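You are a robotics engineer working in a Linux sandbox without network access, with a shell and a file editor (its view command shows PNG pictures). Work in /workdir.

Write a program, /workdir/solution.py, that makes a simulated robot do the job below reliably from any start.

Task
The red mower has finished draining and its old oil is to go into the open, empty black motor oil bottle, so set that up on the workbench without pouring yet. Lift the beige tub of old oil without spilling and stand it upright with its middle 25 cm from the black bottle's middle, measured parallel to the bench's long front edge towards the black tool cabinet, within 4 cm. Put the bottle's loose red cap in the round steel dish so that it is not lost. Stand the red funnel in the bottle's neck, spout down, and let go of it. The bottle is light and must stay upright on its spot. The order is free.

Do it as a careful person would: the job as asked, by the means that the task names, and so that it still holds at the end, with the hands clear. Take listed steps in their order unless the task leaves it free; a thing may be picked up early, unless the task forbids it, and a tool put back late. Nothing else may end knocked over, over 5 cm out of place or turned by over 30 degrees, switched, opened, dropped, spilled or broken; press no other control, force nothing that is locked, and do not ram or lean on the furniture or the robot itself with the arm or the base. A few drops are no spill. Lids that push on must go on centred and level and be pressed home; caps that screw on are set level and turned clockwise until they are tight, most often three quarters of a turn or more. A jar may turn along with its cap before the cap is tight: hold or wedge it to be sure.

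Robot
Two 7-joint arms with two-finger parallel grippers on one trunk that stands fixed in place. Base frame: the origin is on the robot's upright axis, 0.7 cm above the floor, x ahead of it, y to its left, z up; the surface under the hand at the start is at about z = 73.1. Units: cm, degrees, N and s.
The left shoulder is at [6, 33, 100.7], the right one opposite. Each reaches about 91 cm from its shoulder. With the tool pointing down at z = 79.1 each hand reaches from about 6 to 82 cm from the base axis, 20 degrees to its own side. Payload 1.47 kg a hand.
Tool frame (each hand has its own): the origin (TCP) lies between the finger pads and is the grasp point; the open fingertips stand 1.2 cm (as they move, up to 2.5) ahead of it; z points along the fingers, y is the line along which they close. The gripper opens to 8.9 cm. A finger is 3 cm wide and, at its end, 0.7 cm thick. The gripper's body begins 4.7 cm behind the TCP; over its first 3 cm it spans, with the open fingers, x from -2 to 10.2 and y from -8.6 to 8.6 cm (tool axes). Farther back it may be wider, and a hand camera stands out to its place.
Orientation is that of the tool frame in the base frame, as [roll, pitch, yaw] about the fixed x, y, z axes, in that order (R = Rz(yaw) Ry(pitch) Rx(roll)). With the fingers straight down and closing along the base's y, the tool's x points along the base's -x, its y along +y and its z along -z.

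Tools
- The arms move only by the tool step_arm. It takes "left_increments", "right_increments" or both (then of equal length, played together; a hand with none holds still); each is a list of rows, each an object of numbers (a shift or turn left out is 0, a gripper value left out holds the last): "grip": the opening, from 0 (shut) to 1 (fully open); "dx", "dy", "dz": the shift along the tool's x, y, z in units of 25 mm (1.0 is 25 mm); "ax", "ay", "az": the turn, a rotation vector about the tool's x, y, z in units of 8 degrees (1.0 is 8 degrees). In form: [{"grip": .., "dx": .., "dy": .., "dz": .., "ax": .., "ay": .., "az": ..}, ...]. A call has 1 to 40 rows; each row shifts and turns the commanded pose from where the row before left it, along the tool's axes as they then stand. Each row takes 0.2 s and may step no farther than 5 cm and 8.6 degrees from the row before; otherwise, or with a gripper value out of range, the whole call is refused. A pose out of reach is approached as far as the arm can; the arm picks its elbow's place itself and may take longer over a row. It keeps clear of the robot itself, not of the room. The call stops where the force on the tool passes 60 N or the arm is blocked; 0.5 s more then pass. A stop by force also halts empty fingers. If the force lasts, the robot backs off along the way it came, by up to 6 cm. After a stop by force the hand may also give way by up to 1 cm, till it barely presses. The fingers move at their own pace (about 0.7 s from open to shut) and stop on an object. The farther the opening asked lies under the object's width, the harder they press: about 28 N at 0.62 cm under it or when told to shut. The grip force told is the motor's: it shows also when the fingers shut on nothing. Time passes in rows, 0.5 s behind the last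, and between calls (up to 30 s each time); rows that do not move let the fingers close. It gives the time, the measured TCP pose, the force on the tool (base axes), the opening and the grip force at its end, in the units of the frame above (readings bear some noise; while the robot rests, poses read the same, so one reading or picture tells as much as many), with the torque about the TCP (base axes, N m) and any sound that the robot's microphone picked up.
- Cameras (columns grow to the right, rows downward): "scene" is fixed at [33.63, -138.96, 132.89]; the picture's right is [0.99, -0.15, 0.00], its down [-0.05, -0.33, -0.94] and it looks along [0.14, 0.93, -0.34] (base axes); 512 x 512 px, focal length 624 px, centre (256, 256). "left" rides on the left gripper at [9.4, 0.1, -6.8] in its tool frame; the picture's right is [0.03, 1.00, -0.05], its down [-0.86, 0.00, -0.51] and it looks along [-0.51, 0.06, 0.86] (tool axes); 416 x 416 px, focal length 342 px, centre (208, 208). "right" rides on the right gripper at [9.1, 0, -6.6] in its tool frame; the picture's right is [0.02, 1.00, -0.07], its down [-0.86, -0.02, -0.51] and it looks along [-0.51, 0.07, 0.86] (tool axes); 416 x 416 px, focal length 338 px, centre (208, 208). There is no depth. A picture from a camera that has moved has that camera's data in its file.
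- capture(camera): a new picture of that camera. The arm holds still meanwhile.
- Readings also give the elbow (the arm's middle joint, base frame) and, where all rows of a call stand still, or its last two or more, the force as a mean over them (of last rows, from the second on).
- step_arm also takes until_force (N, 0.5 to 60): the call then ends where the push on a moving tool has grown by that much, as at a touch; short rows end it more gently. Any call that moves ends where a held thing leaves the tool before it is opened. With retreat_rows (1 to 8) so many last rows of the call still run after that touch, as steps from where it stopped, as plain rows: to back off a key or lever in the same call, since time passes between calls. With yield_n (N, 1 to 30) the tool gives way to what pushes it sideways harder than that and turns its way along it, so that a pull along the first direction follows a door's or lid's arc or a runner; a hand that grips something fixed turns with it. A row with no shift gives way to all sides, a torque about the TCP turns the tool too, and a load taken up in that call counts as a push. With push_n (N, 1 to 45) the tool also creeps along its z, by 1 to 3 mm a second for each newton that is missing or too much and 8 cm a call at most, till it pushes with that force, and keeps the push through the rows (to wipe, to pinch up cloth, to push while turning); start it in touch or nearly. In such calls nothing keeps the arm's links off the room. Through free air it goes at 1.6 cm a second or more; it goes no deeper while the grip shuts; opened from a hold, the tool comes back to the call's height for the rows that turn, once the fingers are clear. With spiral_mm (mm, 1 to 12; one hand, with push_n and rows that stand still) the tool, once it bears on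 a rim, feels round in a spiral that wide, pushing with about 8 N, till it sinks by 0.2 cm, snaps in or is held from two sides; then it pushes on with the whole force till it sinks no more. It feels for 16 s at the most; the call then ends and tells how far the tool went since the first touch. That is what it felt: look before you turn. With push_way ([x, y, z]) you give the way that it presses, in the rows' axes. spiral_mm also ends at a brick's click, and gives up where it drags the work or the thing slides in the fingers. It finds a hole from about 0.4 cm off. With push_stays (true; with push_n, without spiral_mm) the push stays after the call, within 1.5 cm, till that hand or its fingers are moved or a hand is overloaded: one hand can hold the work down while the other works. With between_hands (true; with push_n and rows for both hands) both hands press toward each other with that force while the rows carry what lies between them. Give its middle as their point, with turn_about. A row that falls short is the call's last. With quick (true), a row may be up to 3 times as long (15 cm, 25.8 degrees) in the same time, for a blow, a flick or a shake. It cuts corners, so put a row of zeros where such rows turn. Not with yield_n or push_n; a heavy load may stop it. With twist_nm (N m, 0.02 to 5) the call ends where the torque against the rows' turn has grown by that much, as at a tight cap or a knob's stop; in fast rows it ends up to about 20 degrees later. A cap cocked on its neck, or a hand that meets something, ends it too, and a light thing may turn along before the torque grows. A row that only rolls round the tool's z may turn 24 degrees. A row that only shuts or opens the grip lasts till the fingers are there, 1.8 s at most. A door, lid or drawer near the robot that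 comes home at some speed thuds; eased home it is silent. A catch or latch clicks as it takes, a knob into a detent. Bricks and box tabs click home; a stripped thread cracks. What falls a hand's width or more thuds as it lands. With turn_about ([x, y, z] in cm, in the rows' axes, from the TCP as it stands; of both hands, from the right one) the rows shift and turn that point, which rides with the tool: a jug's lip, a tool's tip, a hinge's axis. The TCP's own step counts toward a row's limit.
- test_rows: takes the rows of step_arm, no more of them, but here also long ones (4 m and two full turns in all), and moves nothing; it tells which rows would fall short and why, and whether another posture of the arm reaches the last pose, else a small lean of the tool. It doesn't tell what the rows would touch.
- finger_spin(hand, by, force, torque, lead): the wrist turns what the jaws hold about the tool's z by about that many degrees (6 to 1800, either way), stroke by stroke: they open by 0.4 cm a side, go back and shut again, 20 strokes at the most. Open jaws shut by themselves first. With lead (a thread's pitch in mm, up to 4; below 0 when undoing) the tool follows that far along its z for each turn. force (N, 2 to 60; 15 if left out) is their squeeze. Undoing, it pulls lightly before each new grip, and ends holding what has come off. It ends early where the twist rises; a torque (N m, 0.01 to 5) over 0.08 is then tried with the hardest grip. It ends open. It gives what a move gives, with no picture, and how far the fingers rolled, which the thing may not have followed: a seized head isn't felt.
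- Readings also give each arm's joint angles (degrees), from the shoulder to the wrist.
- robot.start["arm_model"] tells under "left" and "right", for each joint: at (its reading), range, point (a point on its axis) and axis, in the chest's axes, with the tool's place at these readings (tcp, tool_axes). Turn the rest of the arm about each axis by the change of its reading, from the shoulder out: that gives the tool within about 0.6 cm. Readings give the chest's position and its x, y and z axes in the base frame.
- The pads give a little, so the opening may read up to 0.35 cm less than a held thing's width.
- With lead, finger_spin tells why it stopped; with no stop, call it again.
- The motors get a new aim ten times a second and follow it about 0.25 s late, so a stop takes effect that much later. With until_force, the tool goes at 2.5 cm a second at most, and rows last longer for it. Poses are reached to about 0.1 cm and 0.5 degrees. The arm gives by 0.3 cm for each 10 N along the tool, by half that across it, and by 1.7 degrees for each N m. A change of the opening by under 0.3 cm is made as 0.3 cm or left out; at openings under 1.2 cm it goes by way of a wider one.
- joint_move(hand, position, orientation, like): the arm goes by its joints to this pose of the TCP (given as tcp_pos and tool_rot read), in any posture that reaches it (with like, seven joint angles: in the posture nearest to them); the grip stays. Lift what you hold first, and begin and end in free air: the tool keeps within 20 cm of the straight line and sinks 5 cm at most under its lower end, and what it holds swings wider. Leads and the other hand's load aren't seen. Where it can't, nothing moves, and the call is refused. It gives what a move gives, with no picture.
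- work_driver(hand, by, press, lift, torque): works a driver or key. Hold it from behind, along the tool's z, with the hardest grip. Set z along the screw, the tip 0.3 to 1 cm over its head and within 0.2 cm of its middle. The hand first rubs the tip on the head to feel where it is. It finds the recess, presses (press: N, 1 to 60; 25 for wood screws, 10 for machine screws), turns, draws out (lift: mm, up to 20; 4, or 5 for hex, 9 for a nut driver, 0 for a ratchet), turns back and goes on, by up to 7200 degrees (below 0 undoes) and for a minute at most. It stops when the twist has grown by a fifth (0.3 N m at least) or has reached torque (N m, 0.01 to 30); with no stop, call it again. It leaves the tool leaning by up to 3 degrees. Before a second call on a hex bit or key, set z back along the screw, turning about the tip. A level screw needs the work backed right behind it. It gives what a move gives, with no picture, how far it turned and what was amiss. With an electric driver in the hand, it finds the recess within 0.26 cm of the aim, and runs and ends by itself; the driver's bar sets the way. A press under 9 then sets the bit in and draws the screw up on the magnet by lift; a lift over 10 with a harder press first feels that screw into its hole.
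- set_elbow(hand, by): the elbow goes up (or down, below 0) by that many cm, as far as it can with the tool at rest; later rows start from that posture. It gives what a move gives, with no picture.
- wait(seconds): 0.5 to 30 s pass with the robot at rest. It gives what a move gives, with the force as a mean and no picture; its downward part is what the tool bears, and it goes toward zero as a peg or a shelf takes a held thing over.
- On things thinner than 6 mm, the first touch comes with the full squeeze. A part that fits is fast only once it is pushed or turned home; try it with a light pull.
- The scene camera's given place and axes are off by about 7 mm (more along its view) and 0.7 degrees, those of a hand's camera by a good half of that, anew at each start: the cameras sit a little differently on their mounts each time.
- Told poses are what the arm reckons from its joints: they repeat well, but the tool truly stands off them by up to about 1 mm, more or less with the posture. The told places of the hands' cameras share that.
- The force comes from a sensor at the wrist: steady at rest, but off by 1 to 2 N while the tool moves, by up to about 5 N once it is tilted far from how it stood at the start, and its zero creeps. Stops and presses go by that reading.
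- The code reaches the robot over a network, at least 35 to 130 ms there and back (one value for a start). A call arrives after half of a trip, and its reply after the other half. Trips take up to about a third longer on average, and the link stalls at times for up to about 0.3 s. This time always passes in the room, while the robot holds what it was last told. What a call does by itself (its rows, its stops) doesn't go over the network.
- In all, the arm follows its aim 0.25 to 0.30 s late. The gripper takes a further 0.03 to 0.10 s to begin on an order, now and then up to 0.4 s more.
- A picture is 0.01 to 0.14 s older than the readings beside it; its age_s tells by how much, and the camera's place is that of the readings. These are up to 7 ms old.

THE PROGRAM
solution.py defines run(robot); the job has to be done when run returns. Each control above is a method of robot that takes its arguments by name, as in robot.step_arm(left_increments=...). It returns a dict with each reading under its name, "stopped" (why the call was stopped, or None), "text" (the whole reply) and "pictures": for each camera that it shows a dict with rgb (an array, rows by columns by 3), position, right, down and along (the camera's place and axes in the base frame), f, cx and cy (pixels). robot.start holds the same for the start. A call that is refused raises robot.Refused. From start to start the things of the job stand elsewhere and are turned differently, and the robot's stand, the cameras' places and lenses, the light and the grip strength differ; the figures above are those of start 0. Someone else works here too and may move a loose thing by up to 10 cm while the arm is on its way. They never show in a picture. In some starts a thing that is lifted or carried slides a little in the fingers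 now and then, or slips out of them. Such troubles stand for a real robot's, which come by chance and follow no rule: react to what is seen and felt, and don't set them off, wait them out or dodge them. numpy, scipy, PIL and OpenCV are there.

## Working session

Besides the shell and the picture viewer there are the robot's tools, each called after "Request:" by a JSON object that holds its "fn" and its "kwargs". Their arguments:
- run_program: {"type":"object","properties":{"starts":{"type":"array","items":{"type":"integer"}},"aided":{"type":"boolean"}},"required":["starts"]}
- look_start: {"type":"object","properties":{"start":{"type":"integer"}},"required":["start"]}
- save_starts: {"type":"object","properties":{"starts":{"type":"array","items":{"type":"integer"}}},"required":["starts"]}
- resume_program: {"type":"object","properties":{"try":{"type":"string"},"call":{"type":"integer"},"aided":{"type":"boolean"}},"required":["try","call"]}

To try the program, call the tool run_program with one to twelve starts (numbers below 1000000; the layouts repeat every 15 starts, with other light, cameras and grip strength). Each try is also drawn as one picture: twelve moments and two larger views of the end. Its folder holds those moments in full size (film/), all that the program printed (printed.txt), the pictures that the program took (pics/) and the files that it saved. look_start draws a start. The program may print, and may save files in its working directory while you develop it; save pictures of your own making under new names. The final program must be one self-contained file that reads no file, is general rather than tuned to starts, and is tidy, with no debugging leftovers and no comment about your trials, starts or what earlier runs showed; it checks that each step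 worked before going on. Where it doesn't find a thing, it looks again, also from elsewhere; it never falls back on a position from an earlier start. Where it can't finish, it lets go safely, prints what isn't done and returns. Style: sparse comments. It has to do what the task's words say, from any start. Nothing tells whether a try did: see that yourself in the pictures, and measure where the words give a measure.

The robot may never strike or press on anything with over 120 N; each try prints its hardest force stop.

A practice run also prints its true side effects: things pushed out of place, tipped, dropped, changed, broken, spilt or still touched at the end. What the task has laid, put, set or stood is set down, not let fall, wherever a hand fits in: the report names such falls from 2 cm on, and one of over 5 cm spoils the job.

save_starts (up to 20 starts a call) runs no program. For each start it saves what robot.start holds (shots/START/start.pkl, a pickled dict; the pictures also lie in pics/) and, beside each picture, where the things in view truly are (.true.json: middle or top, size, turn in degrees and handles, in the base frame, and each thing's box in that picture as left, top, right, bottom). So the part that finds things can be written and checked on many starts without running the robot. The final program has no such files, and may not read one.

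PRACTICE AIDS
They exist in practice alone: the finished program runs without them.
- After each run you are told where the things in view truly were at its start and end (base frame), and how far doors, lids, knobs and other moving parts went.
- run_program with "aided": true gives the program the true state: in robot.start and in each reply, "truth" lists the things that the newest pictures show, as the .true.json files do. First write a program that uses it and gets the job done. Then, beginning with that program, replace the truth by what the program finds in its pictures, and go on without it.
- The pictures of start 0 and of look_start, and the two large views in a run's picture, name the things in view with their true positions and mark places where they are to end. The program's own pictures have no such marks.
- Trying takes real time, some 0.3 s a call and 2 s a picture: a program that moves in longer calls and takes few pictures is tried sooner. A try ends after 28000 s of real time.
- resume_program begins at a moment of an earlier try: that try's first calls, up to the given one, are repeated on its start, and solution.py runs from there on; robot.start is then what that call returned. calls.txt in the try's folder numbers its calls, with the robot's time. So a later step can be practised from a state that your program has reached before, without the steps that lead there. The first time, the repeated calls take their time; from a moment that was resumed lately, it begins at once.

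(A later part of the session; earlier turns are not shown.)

View /workdir/my/g0.png

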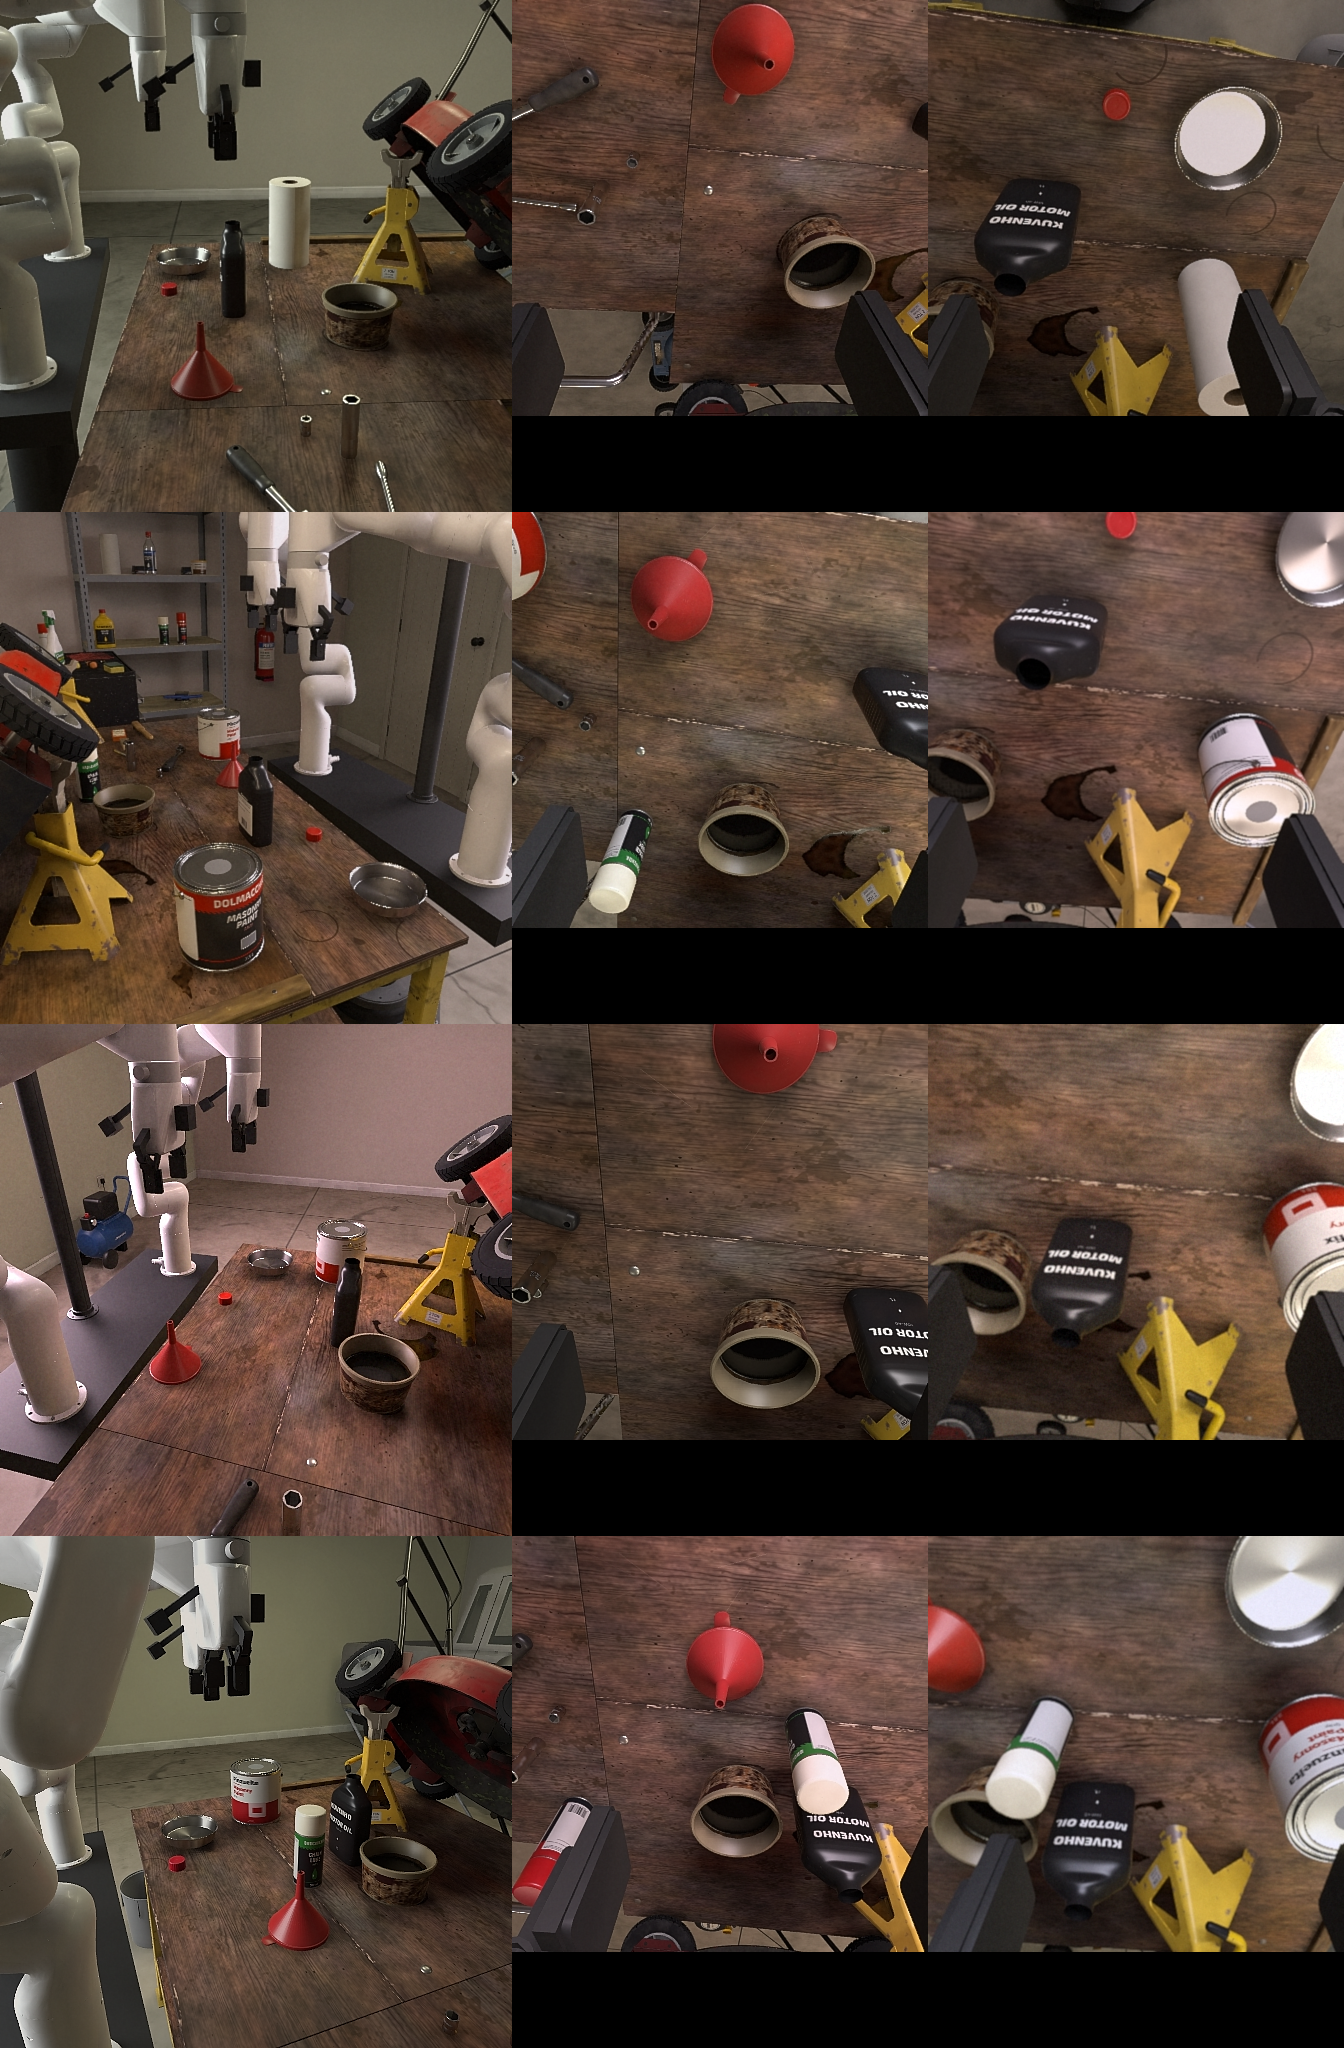

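View /workdir/my/g1.png

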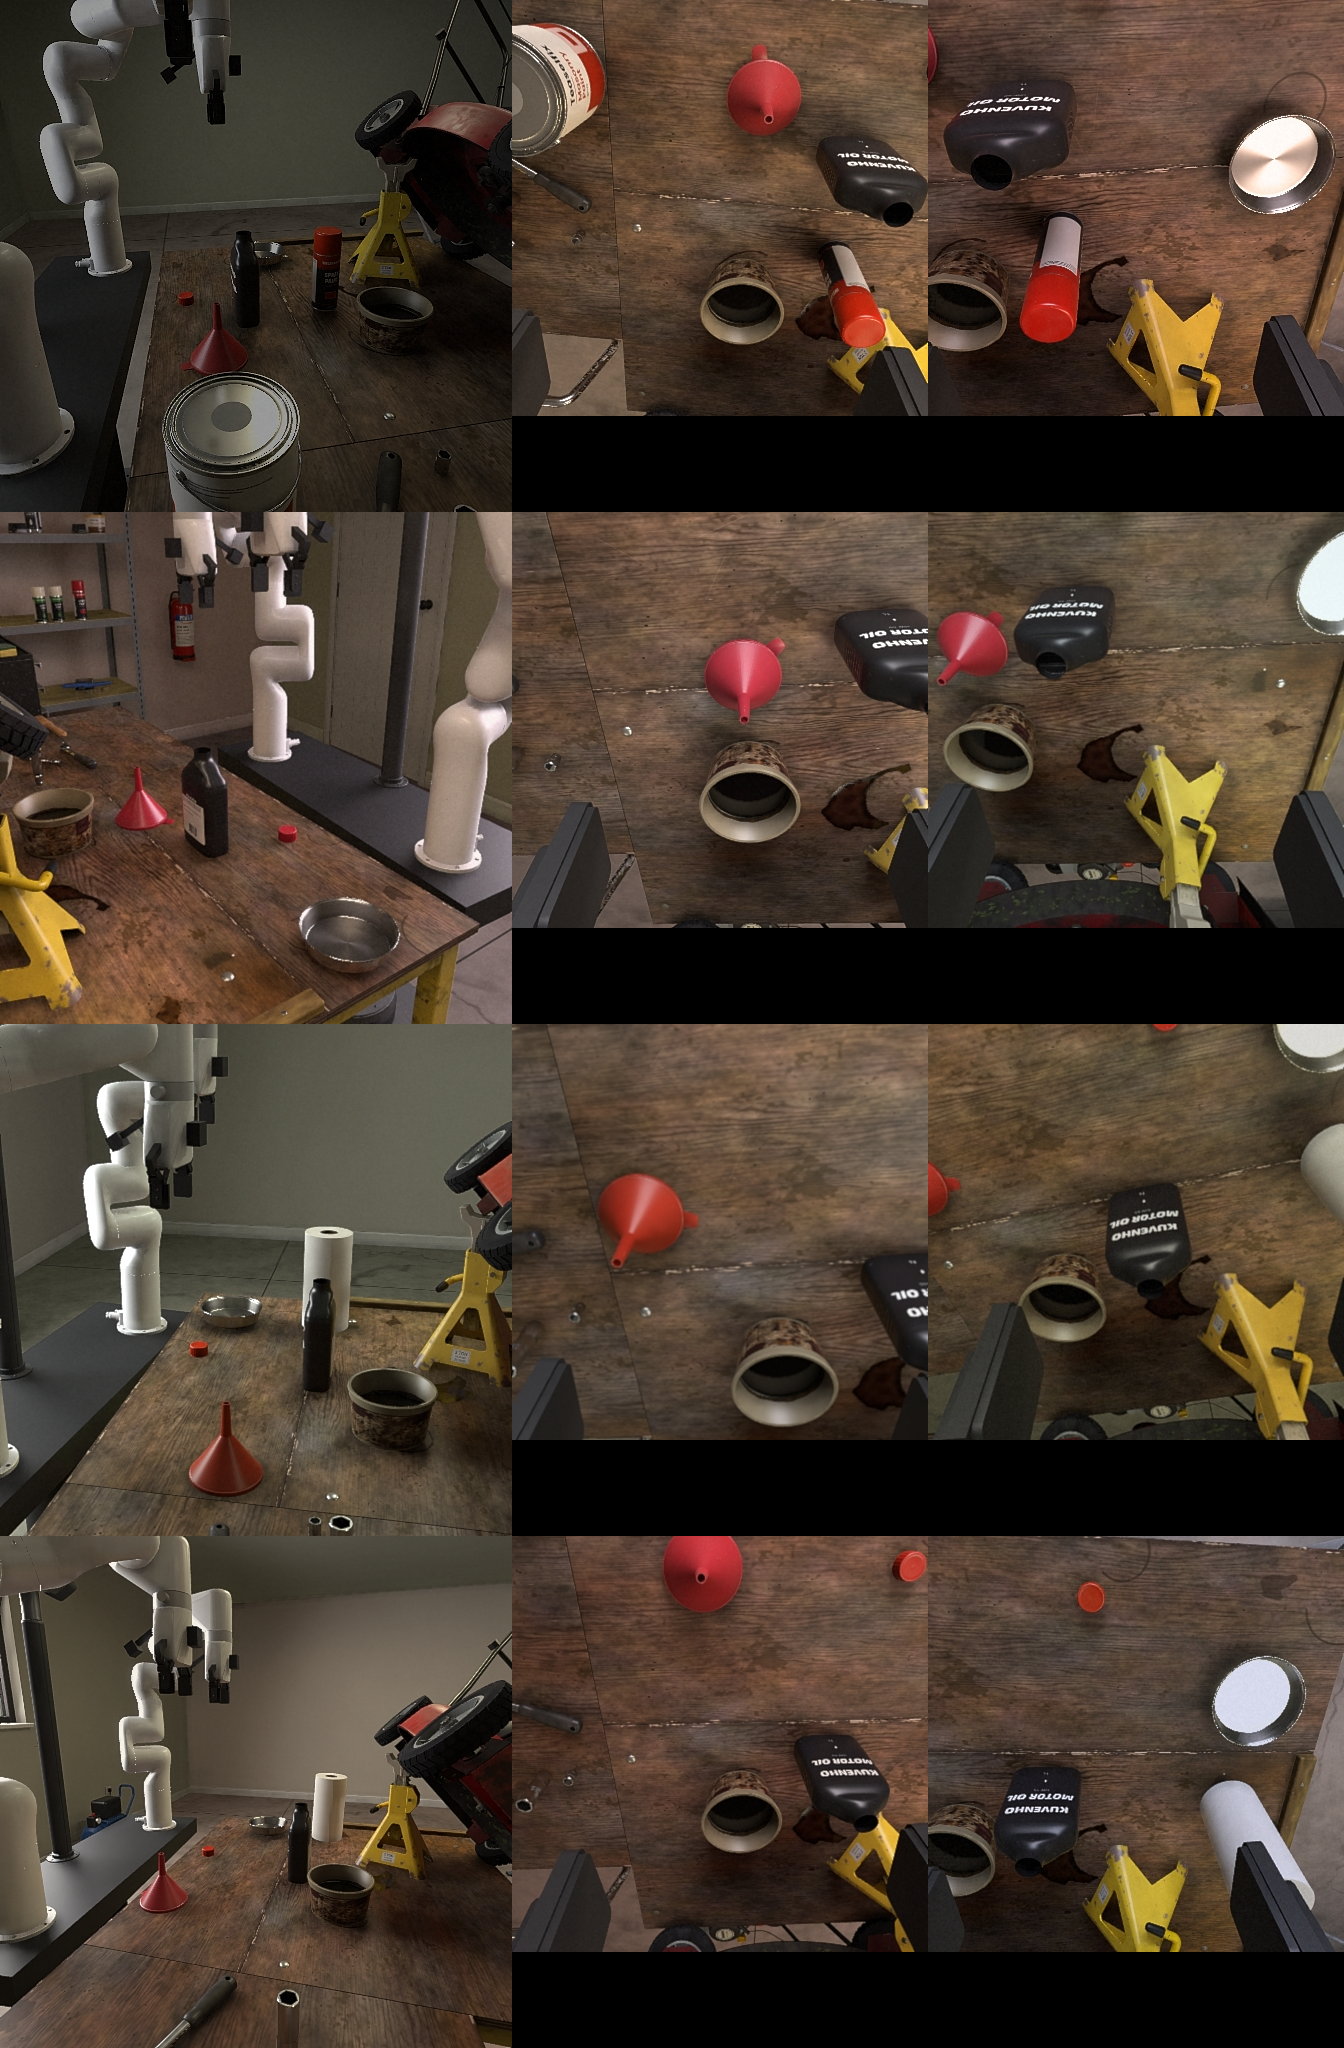

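View /workdir/my/g2.png

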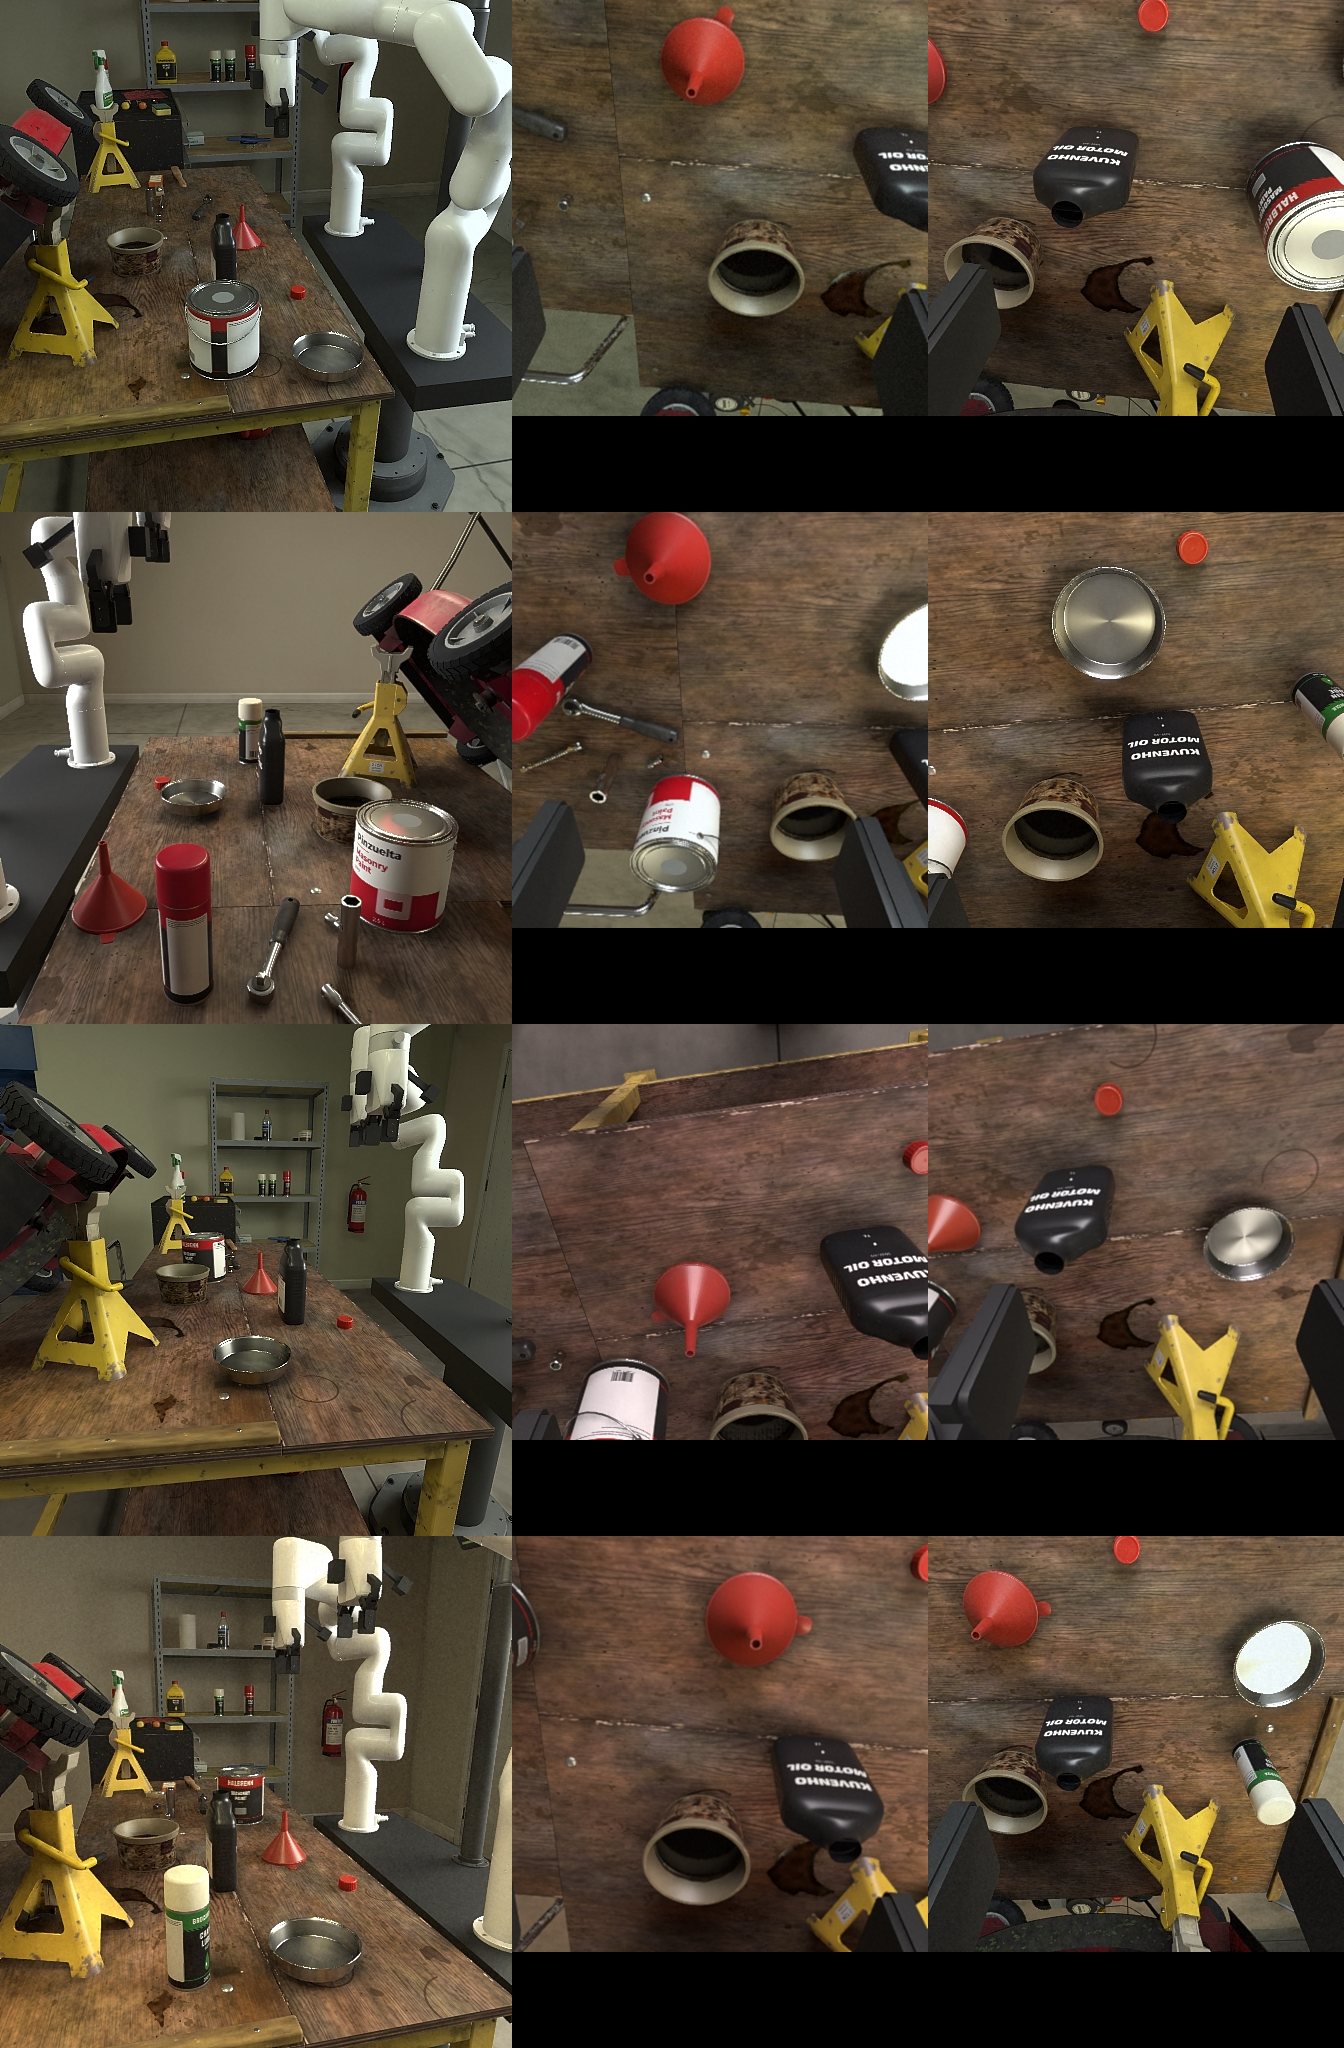

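```bash
cd /workdir; python3 -c "
import json,pickle
for s in range(15):
    t=json.load(open(f'shots/{s}/pics/000_scene.true.json'))['things']
    d=pickle.load(open(f'shots/{s}/start.pkl','rb'))
    print('--',s,d['left_tcp_pos'],d['right_tcp_pos'],d['pictures']['scene']['position'])
    o=[]
    for x in t:
        if x['name'] in ('funnel','motor oil bottle','lid','steel parts dish','plastic tub','workbench top'):
            print('  ',x['name'][-6:],x.get('centre',x.get('top')),x['size'],x['yaw'],x.get('tilt') or '')
        else: o.append((x['name'][:6],x.get('centre')))
    print('  ',o)
"
```

```text
-- 0 [31.97, 2.5, 113.9] [42.14, -47.53, 116.96] [  33.63 -138.96  132.89]
   funnel [39.3, -40.2, 79.2] [13.1, 11.2, 12.1] -25.0 
   bottle [47.8, -8.6, 84.0] [11.4, 5.6, 21.7] -96.0 
   lid [33.5, 2.7, 74.2] [3.8, 3.8, 2.1] -97.0 
   s dish [37.7, 17.9, 75.2] [14.6, 14.2, 4.1] 158.0 
   ic tub [71.4, -25.9, 77.5] [14.2, 13.9, 8.7] -112.0 
   ch top [55.2, -38.5, 73.1] [144.8, 68.0] -96.0 
   [('jack s', [90.0, 3.4, 85.0]), ('red mo', [84.7, -42.1, 114.6]), ('socket', [53.3, -57.1, 74.6])]
-- 1 [38.38, 7.77, 120.22] [31.12, -23.72, 122.27] [ 89.81  87.98 134.09]
   funnel [34.0, -33.4, 80.8] [13.2, 11.2, 12.2] 150.0 
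   bottle [44.3, -1.1, 85.6] [11.5, 5.6, 21.8] -93.0 
   lid [31.8, 6.0, 75.8] [3.9, 3.9, 2.1] -98.0 
   s dish [32.4, 32.3, 76.7] [14.7, 14.3, 4.1] 113.0 
   ic tub [71.0, -20.1, 78.9] [14.0, 13.6, 8.5] -109.0 
   ch top [55.8, -31.8, 74.7] [145.5, 68.4] -93.0 
   [('jack s', [88.5, 12.2, 86.6])]
-- 2 [37.55, 11.0, 123.25] [32.65, -21.63, 122.92] [ 64.88 -85.36 141.6 ]
   funnel [28.9, -18.9, 84.4] [13.9, 11.8, 12.8] 90.0 
   bottle [65.8, 1.9, 89.5] [12.0, 5.9, 22.9] -92.0 
   lid [31.4, 10.0, 79.1] [4.1, 4.1, 2.3] -90.0 
   s dish [39.6, 33.4, 80.2] [15.4, 15.0, 4.3] -166.0 
   ic tub [73.2, -16.2, 82.7] [15.3, 14.9, 9.3] -104.0 
   ch top [57.7, -29.8, 78.0] [153.1, 71.9] -92.0 
   [('jack s', [91.4, 16.9, 90.6])]
-- 3 [38.69, 6.36, 120.16] [33.99, -19.39, 124.83] [ 12.07 -79.08 131.5 ]
   funnel [45.2, -22.8, 84.7] [13.7, 11.7, 12.7] -176.0 
   bottle [71.2, -3.6, 89.7] [11.9, 5.9, 22.7] -94.0 
   lid [30.6, 8.8, 79.5] [4.0, 4.0, 2.2] -96.0 
   s dish [37.3, 20.8, 80.5] [15.3, 14.9, 4.3] 104.0 
   ic tub [71.8, -19.9, 82.9] [14.8, 14.5, 9.1] -106.0 
   ch top [56.0, -33.0, 78.3] [151.7, 71.2] -94.0 
   lid [56.3, -9.3, 93.9] [6.7, 6.7, 4.6] -6.0 
   [('jack s', [90.6, 12.4, 90.8]), ('chain ', [56.3, -9.3, 86.6])]
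-- 4 [38.42, 7.61, 117.5] [32.29, -22.31, 126.79] [ 32.61 -80.36 119.85]
   funnel [34.4, -17.5, 79.8] [13.2, 11.2, 12.2] -167.0 
   bottle [42.6, -2.0, 84.6] [11.4, 5.6, 21.8] -89.0 
   lid [28.8, 7.4, 74.7] [3.9, 3.9, 2.1] -86.0 
   s dish [51.9, 30.8, 75.7] [14.6, 14.3, 4.1] -135.0 
   ic tub [71.2, -16.5, 77.9] [13.9, 13.6, 8.5] -107.0 
   ch top [55.7, -30.3, 73.7] [145.4, 68.3] -89.0 
   lid [62.2, -0.3, 90.5] [6.4, 6.4, 5.0] 9.0 
   [('jack s', [85.5, 15.7, 85.6]), ('spray ', [62.2, -0.3, 82.4])]
-- 5 [35.9, 15.61, 125.27] [37.02, -12.78, 120.9] [ 87.9   95.81 132.36]
   funnel [52.2, -11.2, 81.1] [13.2, 11.3, 12.2] 135.0 
   bottle [45.7, 6.0, 85.9] [11.5, 5.6, 21.8] -87.0 
   lid [30.1, 12.1, 76.1] [3.9, 3.9, 2.2] -85.0 
   s dish [41.1, 44.7, 77.1] [14.7, 14.3, 4.1] -165.0 
   ic tub [70.8, -10.6, 79.4] [14.4, 14.0, 8.8] -101.0 
   ch top [57.6, -23.8, 75.0] [145.8, 68.5] -87.0 
   [('jack s', [85.3, 23.5, 87.0])]
-- 6 [30.22, 10.75, 129.02] [35.51, -16.48, 119.61] [  78.91 -121.    141.94]
   funnel [48.8, -27.8, 84.1] [13.8, 11.8, 12.8] 84.0 
   bottle [56.2, 8.7, 89.1] [12.0, 5.9, 22.8] -84.0 
   lid [28.5, 13.9, 78.8] [4.1, 4.1, 2.3] -87.0 
   s dish [29.6, 34.3, 79.8] [15.4, 15.0, 4.3] -47.0 
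   ic tub [72.3, -7.8, 82.1] [14.5, 14.2, 8.9] -93.0 
   ch top [59.9, -23.0, 77.7] [152.5, 71.6] -84.0 
   [('jack s', [86.4, 27.9, 90.2])]
-- 7 [37.18, 12.38, 121.27] [35.82, -16.01, 122.51] [ 65.47 -88.48 117.15]
   funnel [29.7, -17.1, 79.4] [13.2, 11.2, 12.2] 158.0 
   bottle [61.9, 2.0, 84.2] [11.4, 5.6, 21.7] -94.0 
   lid [32.5, 11.6, 74.4] [3.9, 3.9, 2.1] -99.0 
   s dish [48.2, 36.2, 75.4] [14.6, 14.3, 4.1] -134.0 
   ic tub [71.8, -14.5, 77.6] [13.8, 13.4, 8.4] -106.0 
   ch top [56.7, -27.0, 73.3] [145.2, 68.2] -94.0 
   [('jack s', [89.9, 16.4, 85.3])]
-- 8 [37.94, 9.77, 118.25] [32.3, -22.06, 125.69] [ 64.7  132.32 147.55]
   funnel [39.1, -26.6, 80.6] [13.2, 11.2, 12.2] 157.0 
   bottle [49.0, 1.3, 85.4] [11.4, 5.6, 21.8] -88.0 
   lid [31.1, 7.6, 75.6] [3.9, 3.9, 2.1] -94.0 
   s dish [32.3, 37.6, 76.5] [14.6, 14.3, 4.1] -161.0 
   ic tub [71.0, -15.9, 78.8] [14.3, 13.9, 8.7] -97.0 
   ch top [57.6, -28.5, 74.5] [145.4, 68.3] -88.0 
   [('jack s', [86.7, 17.9, 86.4]), ('paint ', [52.8, 31.5, 82.2])]
-- 9 [31.41, 6.2, 126.21] [29.55, -25.64, 117.33] [ 47.88 -99.42 124.13]
   funnel [27.2, -34.8, 80.4] [13.2, 11.2, 12.2] -79.0 
   bottle [54.2, 9.2, 85.2] [11.4, 5.6, 21.8] -89.0 
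   lid [28.3, 14.0, 75.3] [3.9, 3.9, 2.1] -87.0 
   s dish [36.9, 2.9, 76.3] [14.6, 14.3, 4.1] 25.0 
   ic tub [69.3, -8.5, 78.8] [14.7, 14.3, 9.0] -104.0 
   ch top [54.6, -21.9, 74.3] [145.4, 68.3] -89.0 
   lid [40.8, -49.5, 91.1] [6.4, 6.4, 5.0] 131.0 
   [('jack s', [83.7, 24.4, 86.2]), ('spray ', [40.8, -49.5, 83.0])]
-- 10 [37.69, 10.6, 119.82] [32.55, -21.79, 121.58] [ 65.27  92.44 112.63]
   funnel [61.1, -26.7, 81.9] [13.5, 11.5, 12.5] -55.0 
   bottle [53.2, -1.3, 86.8] [11.7, 5.8, 22.3] -84.0 
   lid [40.2, 4.7, 76.7] [4.0, 4.0, 2.2] -84.0 
   s dish [63.9, 26.6, 77.7] [15.0, 14.6, 4.2] 129.0 
   ic tub [83.9, -16.7, 80.2] [15.0, 14.6, 9.1] -101.0 
   ch top [70.1, -30.9, 75.6] [149.0, 70.0] -84.0 
   [('jack s', [96.2, 18.7, 87.9])]
-- 11 [30.34, 10.29, 129.41] [36.87, -13.26, 122.24] [ 69.64  98.12 120.6 ]
   funnel [37.4, -8.7, 81.5] [13.5, 11.5, 12.5] 92.0 
   bottle [55.4, 1.8, 86.4] [11.7, 5.8, 22.3] -89.0 
   lid [28.5, 10.1, 76.3] [4.0, 4.0, 2.2] -90.0 
   s dish [45.3, 35.2, 77.3] [15.0, 14.6, 4.2] -171.0 
   ic tub [71.4, -13.2, 79.8] [14.9, 14.5, 9.1] -95.0 
   ch top [56.2, -27.3, 75.2] [149.0, 70.0] -89.0 
   [('jack s', [86.0, 20.2, 87.5])]
-- 12 [36.36, 14.61, 124.38] [36.1, -15.05, 119.15] [ 10.85  85.78 133.16]
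   funnel [35.2, -14.4, 79.9] [13.1, 11.2, 12.2] 8.0 
   bottle [44.1, 6.0, 84.7] [11.4, 5.6, 21.7] -88.0 
   lid [33.6, 12.5, 74.9] [3.9, 3.9, 2.1] -84.0 
   s dish [54.4, 27.6, 75.9] [14.6, 14.2, 4.1] 91.0 
   ic tub [74.1, -9.0, 78.1] [13.7, 13.4, 8.4] -91.0 
   ch top [61.8, -23.4, 73.9] [145.1, 68.2] -88.0 
   lid [57.1, -3.6, 88.7] [6.4, 6.4, 4.4] -144.0 
   [('jack s', [90.4, 23.0, 85.8])]
-- 13 [35.99, 15.41, 122.86] [29.49, -12.52, 128.84] [ 82.17 110.52 134.89]
   funnel [31.7, -21.3, 82.9] [13.5, 11.5, 12.5] -44.0 
   bottle [61.6, 15.2, 87.8] [11.7, 5.8, 22.3] -83.0 
   lid [29.7, 17.7, 77.7] [4.0, 4.0, 2.2] -83.0 
   s dish [41.7, 47.9, 78.7] [15.0, 14.6, 4.2] 142.0 
   ic tub [73.1, -1.9, 81.0] [14.4, 14.0, 8.8] -95.0 
   ch top [60.3, -17.3, 76.6] [149.0, 70.0] -83.0 
   [('jack s', [85.5, 32.7, 88.9])]
-- 14 [29.7, 11.92, 127.8] [32.24, -22.28, 125.31] [  8.28 -76.56 121.29]
   funnel [54.0, -34.1, 83.2] [13.5, 11.5, 12.5] -152.0 
   bottle [57.9, 7.5, 88.1] [11.7, 5.8, 22.3] -88.0 
   lid [41.9, 12.7, 78.0] [4.0, 4.0, 2.2] -92.0 
   s dish [49.8, 28.8, 79.0] [15.0, 14.6, 4.2] 89.0 
   ic tub [82.5, -9.1, 81.5] [15.0, 14.7, 9.2] -103.0 
   ch top [69.3, -23.9, 76.9] [149.0, 70.0] -88.0 
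   [('jack s', [98.5, 24.0, 89.2])]
```

Request:
{"fn": "save_starts", "kwargs": {"starts": [15,16,17,18,19,30,31,33,45,48]}}

```text
shots/15: start.pkl, pics/000_scene.true.json, pics/000_right.true.json, pics/000_left.true.json
shots/16: start.pkl, pics/000_scene.true.json, pics/000_right.true.json, pics/000_left.true.json
shots/17: start.pkl, pics/000_scene.true.json, pics/000_right.true.json, pics/000_left.true.json
shots/18: start.pkl, pics/000_scene.true.json, pics/000_right.true.json, pics/000_left.true.json
shots/19: start.pkl, pics/000_scene.true.json, pics/000_right.true.json, pics/000_left.true.json
shots/30: start.pkl, pics/000_scene.true.json, pics/000_right.true.json, pics/000_left.true.json
shots/31: start.pkl, pics/000_scene.true.json, pics/000_right.true.json, pics/000_left.true.json
shots/33: start.pkl, pics/000_scene.true.json, pics/000_right.true.json, pics/000_left.true.json
shots/45: start.pkl, pics/000_scene.true.json, pics/000_right.true.json, pics/000_left.true.json
shots/48: start.pkl, pics/000_scene.true.json, pics/000_right.true.json, pics/000_left.true.json
```

```bash
cd /workdir; python3 -c "
import json,pickle,cv2,scipy,numpy
print(cv2.__version__,scipy.__version__,numpy.__version__)
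for s in [0,15,30,45,1,16,31,3,18,33,48]:
    t=json.load(open(f'shots/{s}/pics/000_scene.true.json'))['things']
    d=pickle.load(open(f'shots/{s}/start.pkl','rb'))
    print('--',s,d['left_tcp_pos'],d['pictures']['scene']['position'],d['pictures']['left']['f'],d['pictures']['right']['f'])
    print('  ',[(x['name'][-6:],x.get('centre',x.get('top')),x.get('size',[0])[-1],x.get('yaw')) for x in t])
from PIL import Image
im=Image.new('RGB',(384*4,384*2))
for i,s in enumerate([0,15,30,45,3,18,33,48]):
    im.paste(Image.open(f'shots/{s}/pics/000_scene.png').resize((384,384)),(384*(i%4),384*(i//4)))
im.save('my/a.png')
"
```

```text
4.12.0 1.16.1 2.3.5
-- 0 [31.97, 2.5, 113.9] [  33.63 -138.96  132.89] 342.5 338.0
   [('funnel', [39.3, -40.2, 79.2], 12.1, -25.0), ('bottle', [47.8, -8.6, 84.0], 21.7, -96.0), (' stand', [90.0, 3.4, 85.0], 23.8, -116.0), ('lid', [33.5, 2.7, 74.2], 2.1, -97.0), ('s dish', [37.7, 17.9, 75.2], 4.1, 158.0), ('ic tub', [71.4, -25.9, 77.5], 8.7, -112.0), ('ch top', [55.2, -38.5, 73.1], 68.0, -96.0), (' wheel', [84.7, -42.1, 114.6], 0, None), ('socket', [53.3, -57.1, 74.6], 2.9, -49.0)]
-- 15 [31.79, 3.46, 113.91] [  21.81 -102.65  118.29] 342.4 356.0
   [('funnel', [39.3, -40.2, 79.2], 12.1, -25.0), ('bottle', [47.8, -8.6, 84.0], 21.7, -96.0), (' stand', [90.0, 3.4, 85.0], 23.8, -116.0), ('lid', [33.5, 2.7, 74.2], 2.1, -97.0), ('s dish', [37.7, 17.9, 75.2], 4.1, 158.0), ('ic tub', [71.4, -25.9, 77.5], 8.7, -112.0), ('ch top', [55.2, -38.5, 73.1], 68.0, -96.0)]
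-- 30 [39.06, -2.21, 116.64] [ 17.71 -96.39 136.04] 417.4 369.8
   [('funnel', [39.3, -40.2, 79.2], 12.1, -25.0), ('bottle', [47.8, -8.6, 84.0], 21.7, -96.0), (' stand', [90.0, 3.4, 85.0], 23.8, -116.0), ('lid', [33.5, 2.7, 74.2], 2.1, -97.0), ('s dish', [37.7, 17.9, 75.2], 4.1, 158.0), ('ic tub', [71.4, -25.9, 77.5], 8.7, -112.0), ('ch top', [55.2, -38.5, 73.1], 68.0, -96.0)]
-- 45 [32.04, 0.88, 120.22] [  6.44  66.58 133.33] 338.2 363.0
   [('funnel', [39.3, -40.2, 79.2], 12.1, -25.0), ('bottle', [47.8, -8.6, 84.0], 21.7, -96.0), (' stand', [90.0, 3.4, 85.0], 23.8, -116.0), ('lid', [33.5, 2.7, 74.2], 2.1, -97.0), ('s dish', [37.7, 17.9, 75.2], 4.1, 158.0), ('ic tub', [71.4, -25.9, 77.5], 8.7, -112.0), ('ch top', [55.2, -38.5, 73.1], 68.0, -96.0), (' wheel', [84.7, -42.1, 114.6], 0, None)]
-- 1 [38.38, 7.77, 120.22] [ 89.81  87.98 134.09] 354.3 388.5
   [('funnel', [34.0, -33.4, 80.8], 12.2, 150.0), ('bottle', [44.3, -1.1, 85.6], 21.8, -93.0), (' stand', [88.5, 12.2, 86.6], 23.9, -113.0), ('lid', [31.8, 6.0, 75.8], 2.1, -98.0), ('s dish', [32.4, 32.3, 76.7], 4.1, 113.0), ('ic tub', [71.0, -20.1, 78.9], 8.5, -109.0), ('ch top', [55.8, -31.8, 74.7], 68.4, -93.0)]
-- 16 [31.86, 3.62, 115.57] [ 36.08  93.72 134.74] 345.4 399.6
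   [('funnel', [34.0, -33.4, 80.8], 12.2, 150.0), ('bottle', [44.3, -1.1, 85.6], 21.8, -93.0), (' stand', [88.5, 12.2, 86.6], 23.9, -113.0), ('lid', [31.8, 6.0, 75.8], 2.1, -98.0), ('s dish', [32.4, 32.3, 76.7], 4.1, 113.0), ('ic tub', [71.0, -20.1, 78.9], 8.5, -109.0), ('ch top', [55.8, -31.8, 74.7], 68.4, -93.0)]
-- 31 [31.17, 7.3, 125.15] [ 21.04 -94.66 126.69] 398.6 378.0
   [('funnel', [34.0, -33.4, 80.8], 12.2, 150.0), ('bottle', [44.3, -1.1, 85.6], 21.8, -93.0), (' stand', [88.5, 12.2, 86.6], 23.9, -113.0), ('lid', [31.8, 6.0, 75.8], 2.1, -98.0), ('s dish', [32.4, 32.3, 76.7], 4.1, 113.0), ('ic tub', [71.0, -20.1, 78.9], 8.5, -109.0), ('ch top', [55.8, -31.8, 74.7], 68.4, -93.0)]
-- 3 [38.69, 6.36, 120.16] [ 12.07 -79.08 131.5 ] 382.4 366.8
   [('funnel', [45.2, -22.8, 84.7], 12.7, -176.0), ('bottle', [71.2, -3.6, 89.7], 22.7, -94.0), (' stand', [90.6, 12.4, 90.8], 24.9, -114.0), ('lid', [30.6, 8.8, 79.5], 2.2, -96.0), ('s dish', [37.3, 20.8, 80.5], 4.3, 104.0), ('ic tub', [71.8, -19.9, 82.9], 9.1, -106.0), ('ch top', [56.0, -33.0, 78.3], 71.2, -94.0), ('lid', [56.3, -9.3, 93.9], 4.6, -6.0), ('be can', [56.3, -9.3, 86.6], 16.4, -6.0)]
-- 18 [38.4, 7.73, 120.13] [ 35.34 -84.08 143.31] 376.5 369.7
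   [('funnel', [45.2, -22.8, 84.7], 12.7, -176.0), ('bottle', [71.2, -3.6, 89.7], 22.7, -94.0), (' stand', [90.6, 12.4, 90.8], 24.9, -114.0), ('lid', [30.6, 8.8, 79.5], 2.2, -96.0), ('s dish', [37.3, 20.8, 80.5], 4.3, 104.0), ('ic tub', [71.8, -19.9, 82.9], 9.1, -106.0), ('ch top', [56.0, -33.0, 78.3], 71.2, -94.0), ('lid', [56.3, -9.3, 93.9], 4.6, -6.0), ('be can', [56.3, -9.3, 86.6], 16.4, -6.0)]
-- 33 [31.2, 7.22, 126.6] [ 71.88 -84.71 139.83] 420.1 413.7
   [('funnel', [45.2, -22.8, 84.7], 12.7, -176.0), ('bottle', [71.2, -3.6, 89.7], 22.7, -94.0), (' stand', [90.6, 12.4, 90.8], 24.9, -114.0), ('lid', [30.6, 8.8, 79.5], 2.2, -96.0), ('s dish', [37.3, 20.8, 80.5], 4.3, 104.0), ('ic tub', [71.8, -19.9, 82.9], 9.1, -106.0), ('ch top', [56.0, -33.0, 78.3], 71.2, -94.0), ('lid', [56.3, -9.3, 93.9], 4.6, -6.0)]
-- 48 [38.68, 6.37, 120.14] [ 15.9  -82.34 129.04] 383.4 367.6
   [('funnel', [45.2, -22.8, 84.7], 12.7, -176.0), ('bottle', [71.2, -3.6, 89.7], 22.7, -94.0), (' stand', [90.6, 12.4, 90.8], 24.9, -114.0), ('lid', [30.6, 8.8, 79.5], 2.2, -96.0), ('s dish', [37.3, 20.8, 80.5], 4.3, 104.0), ('ic tub', [71.8, -19.9, 82.9], 9.1, -106.0), ('ch top', [56.0, -33.0, 78.3], 71.2, -94.0), ('lid', [50.3, -43.9, 95.9], 5.2, -136.0)]
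```

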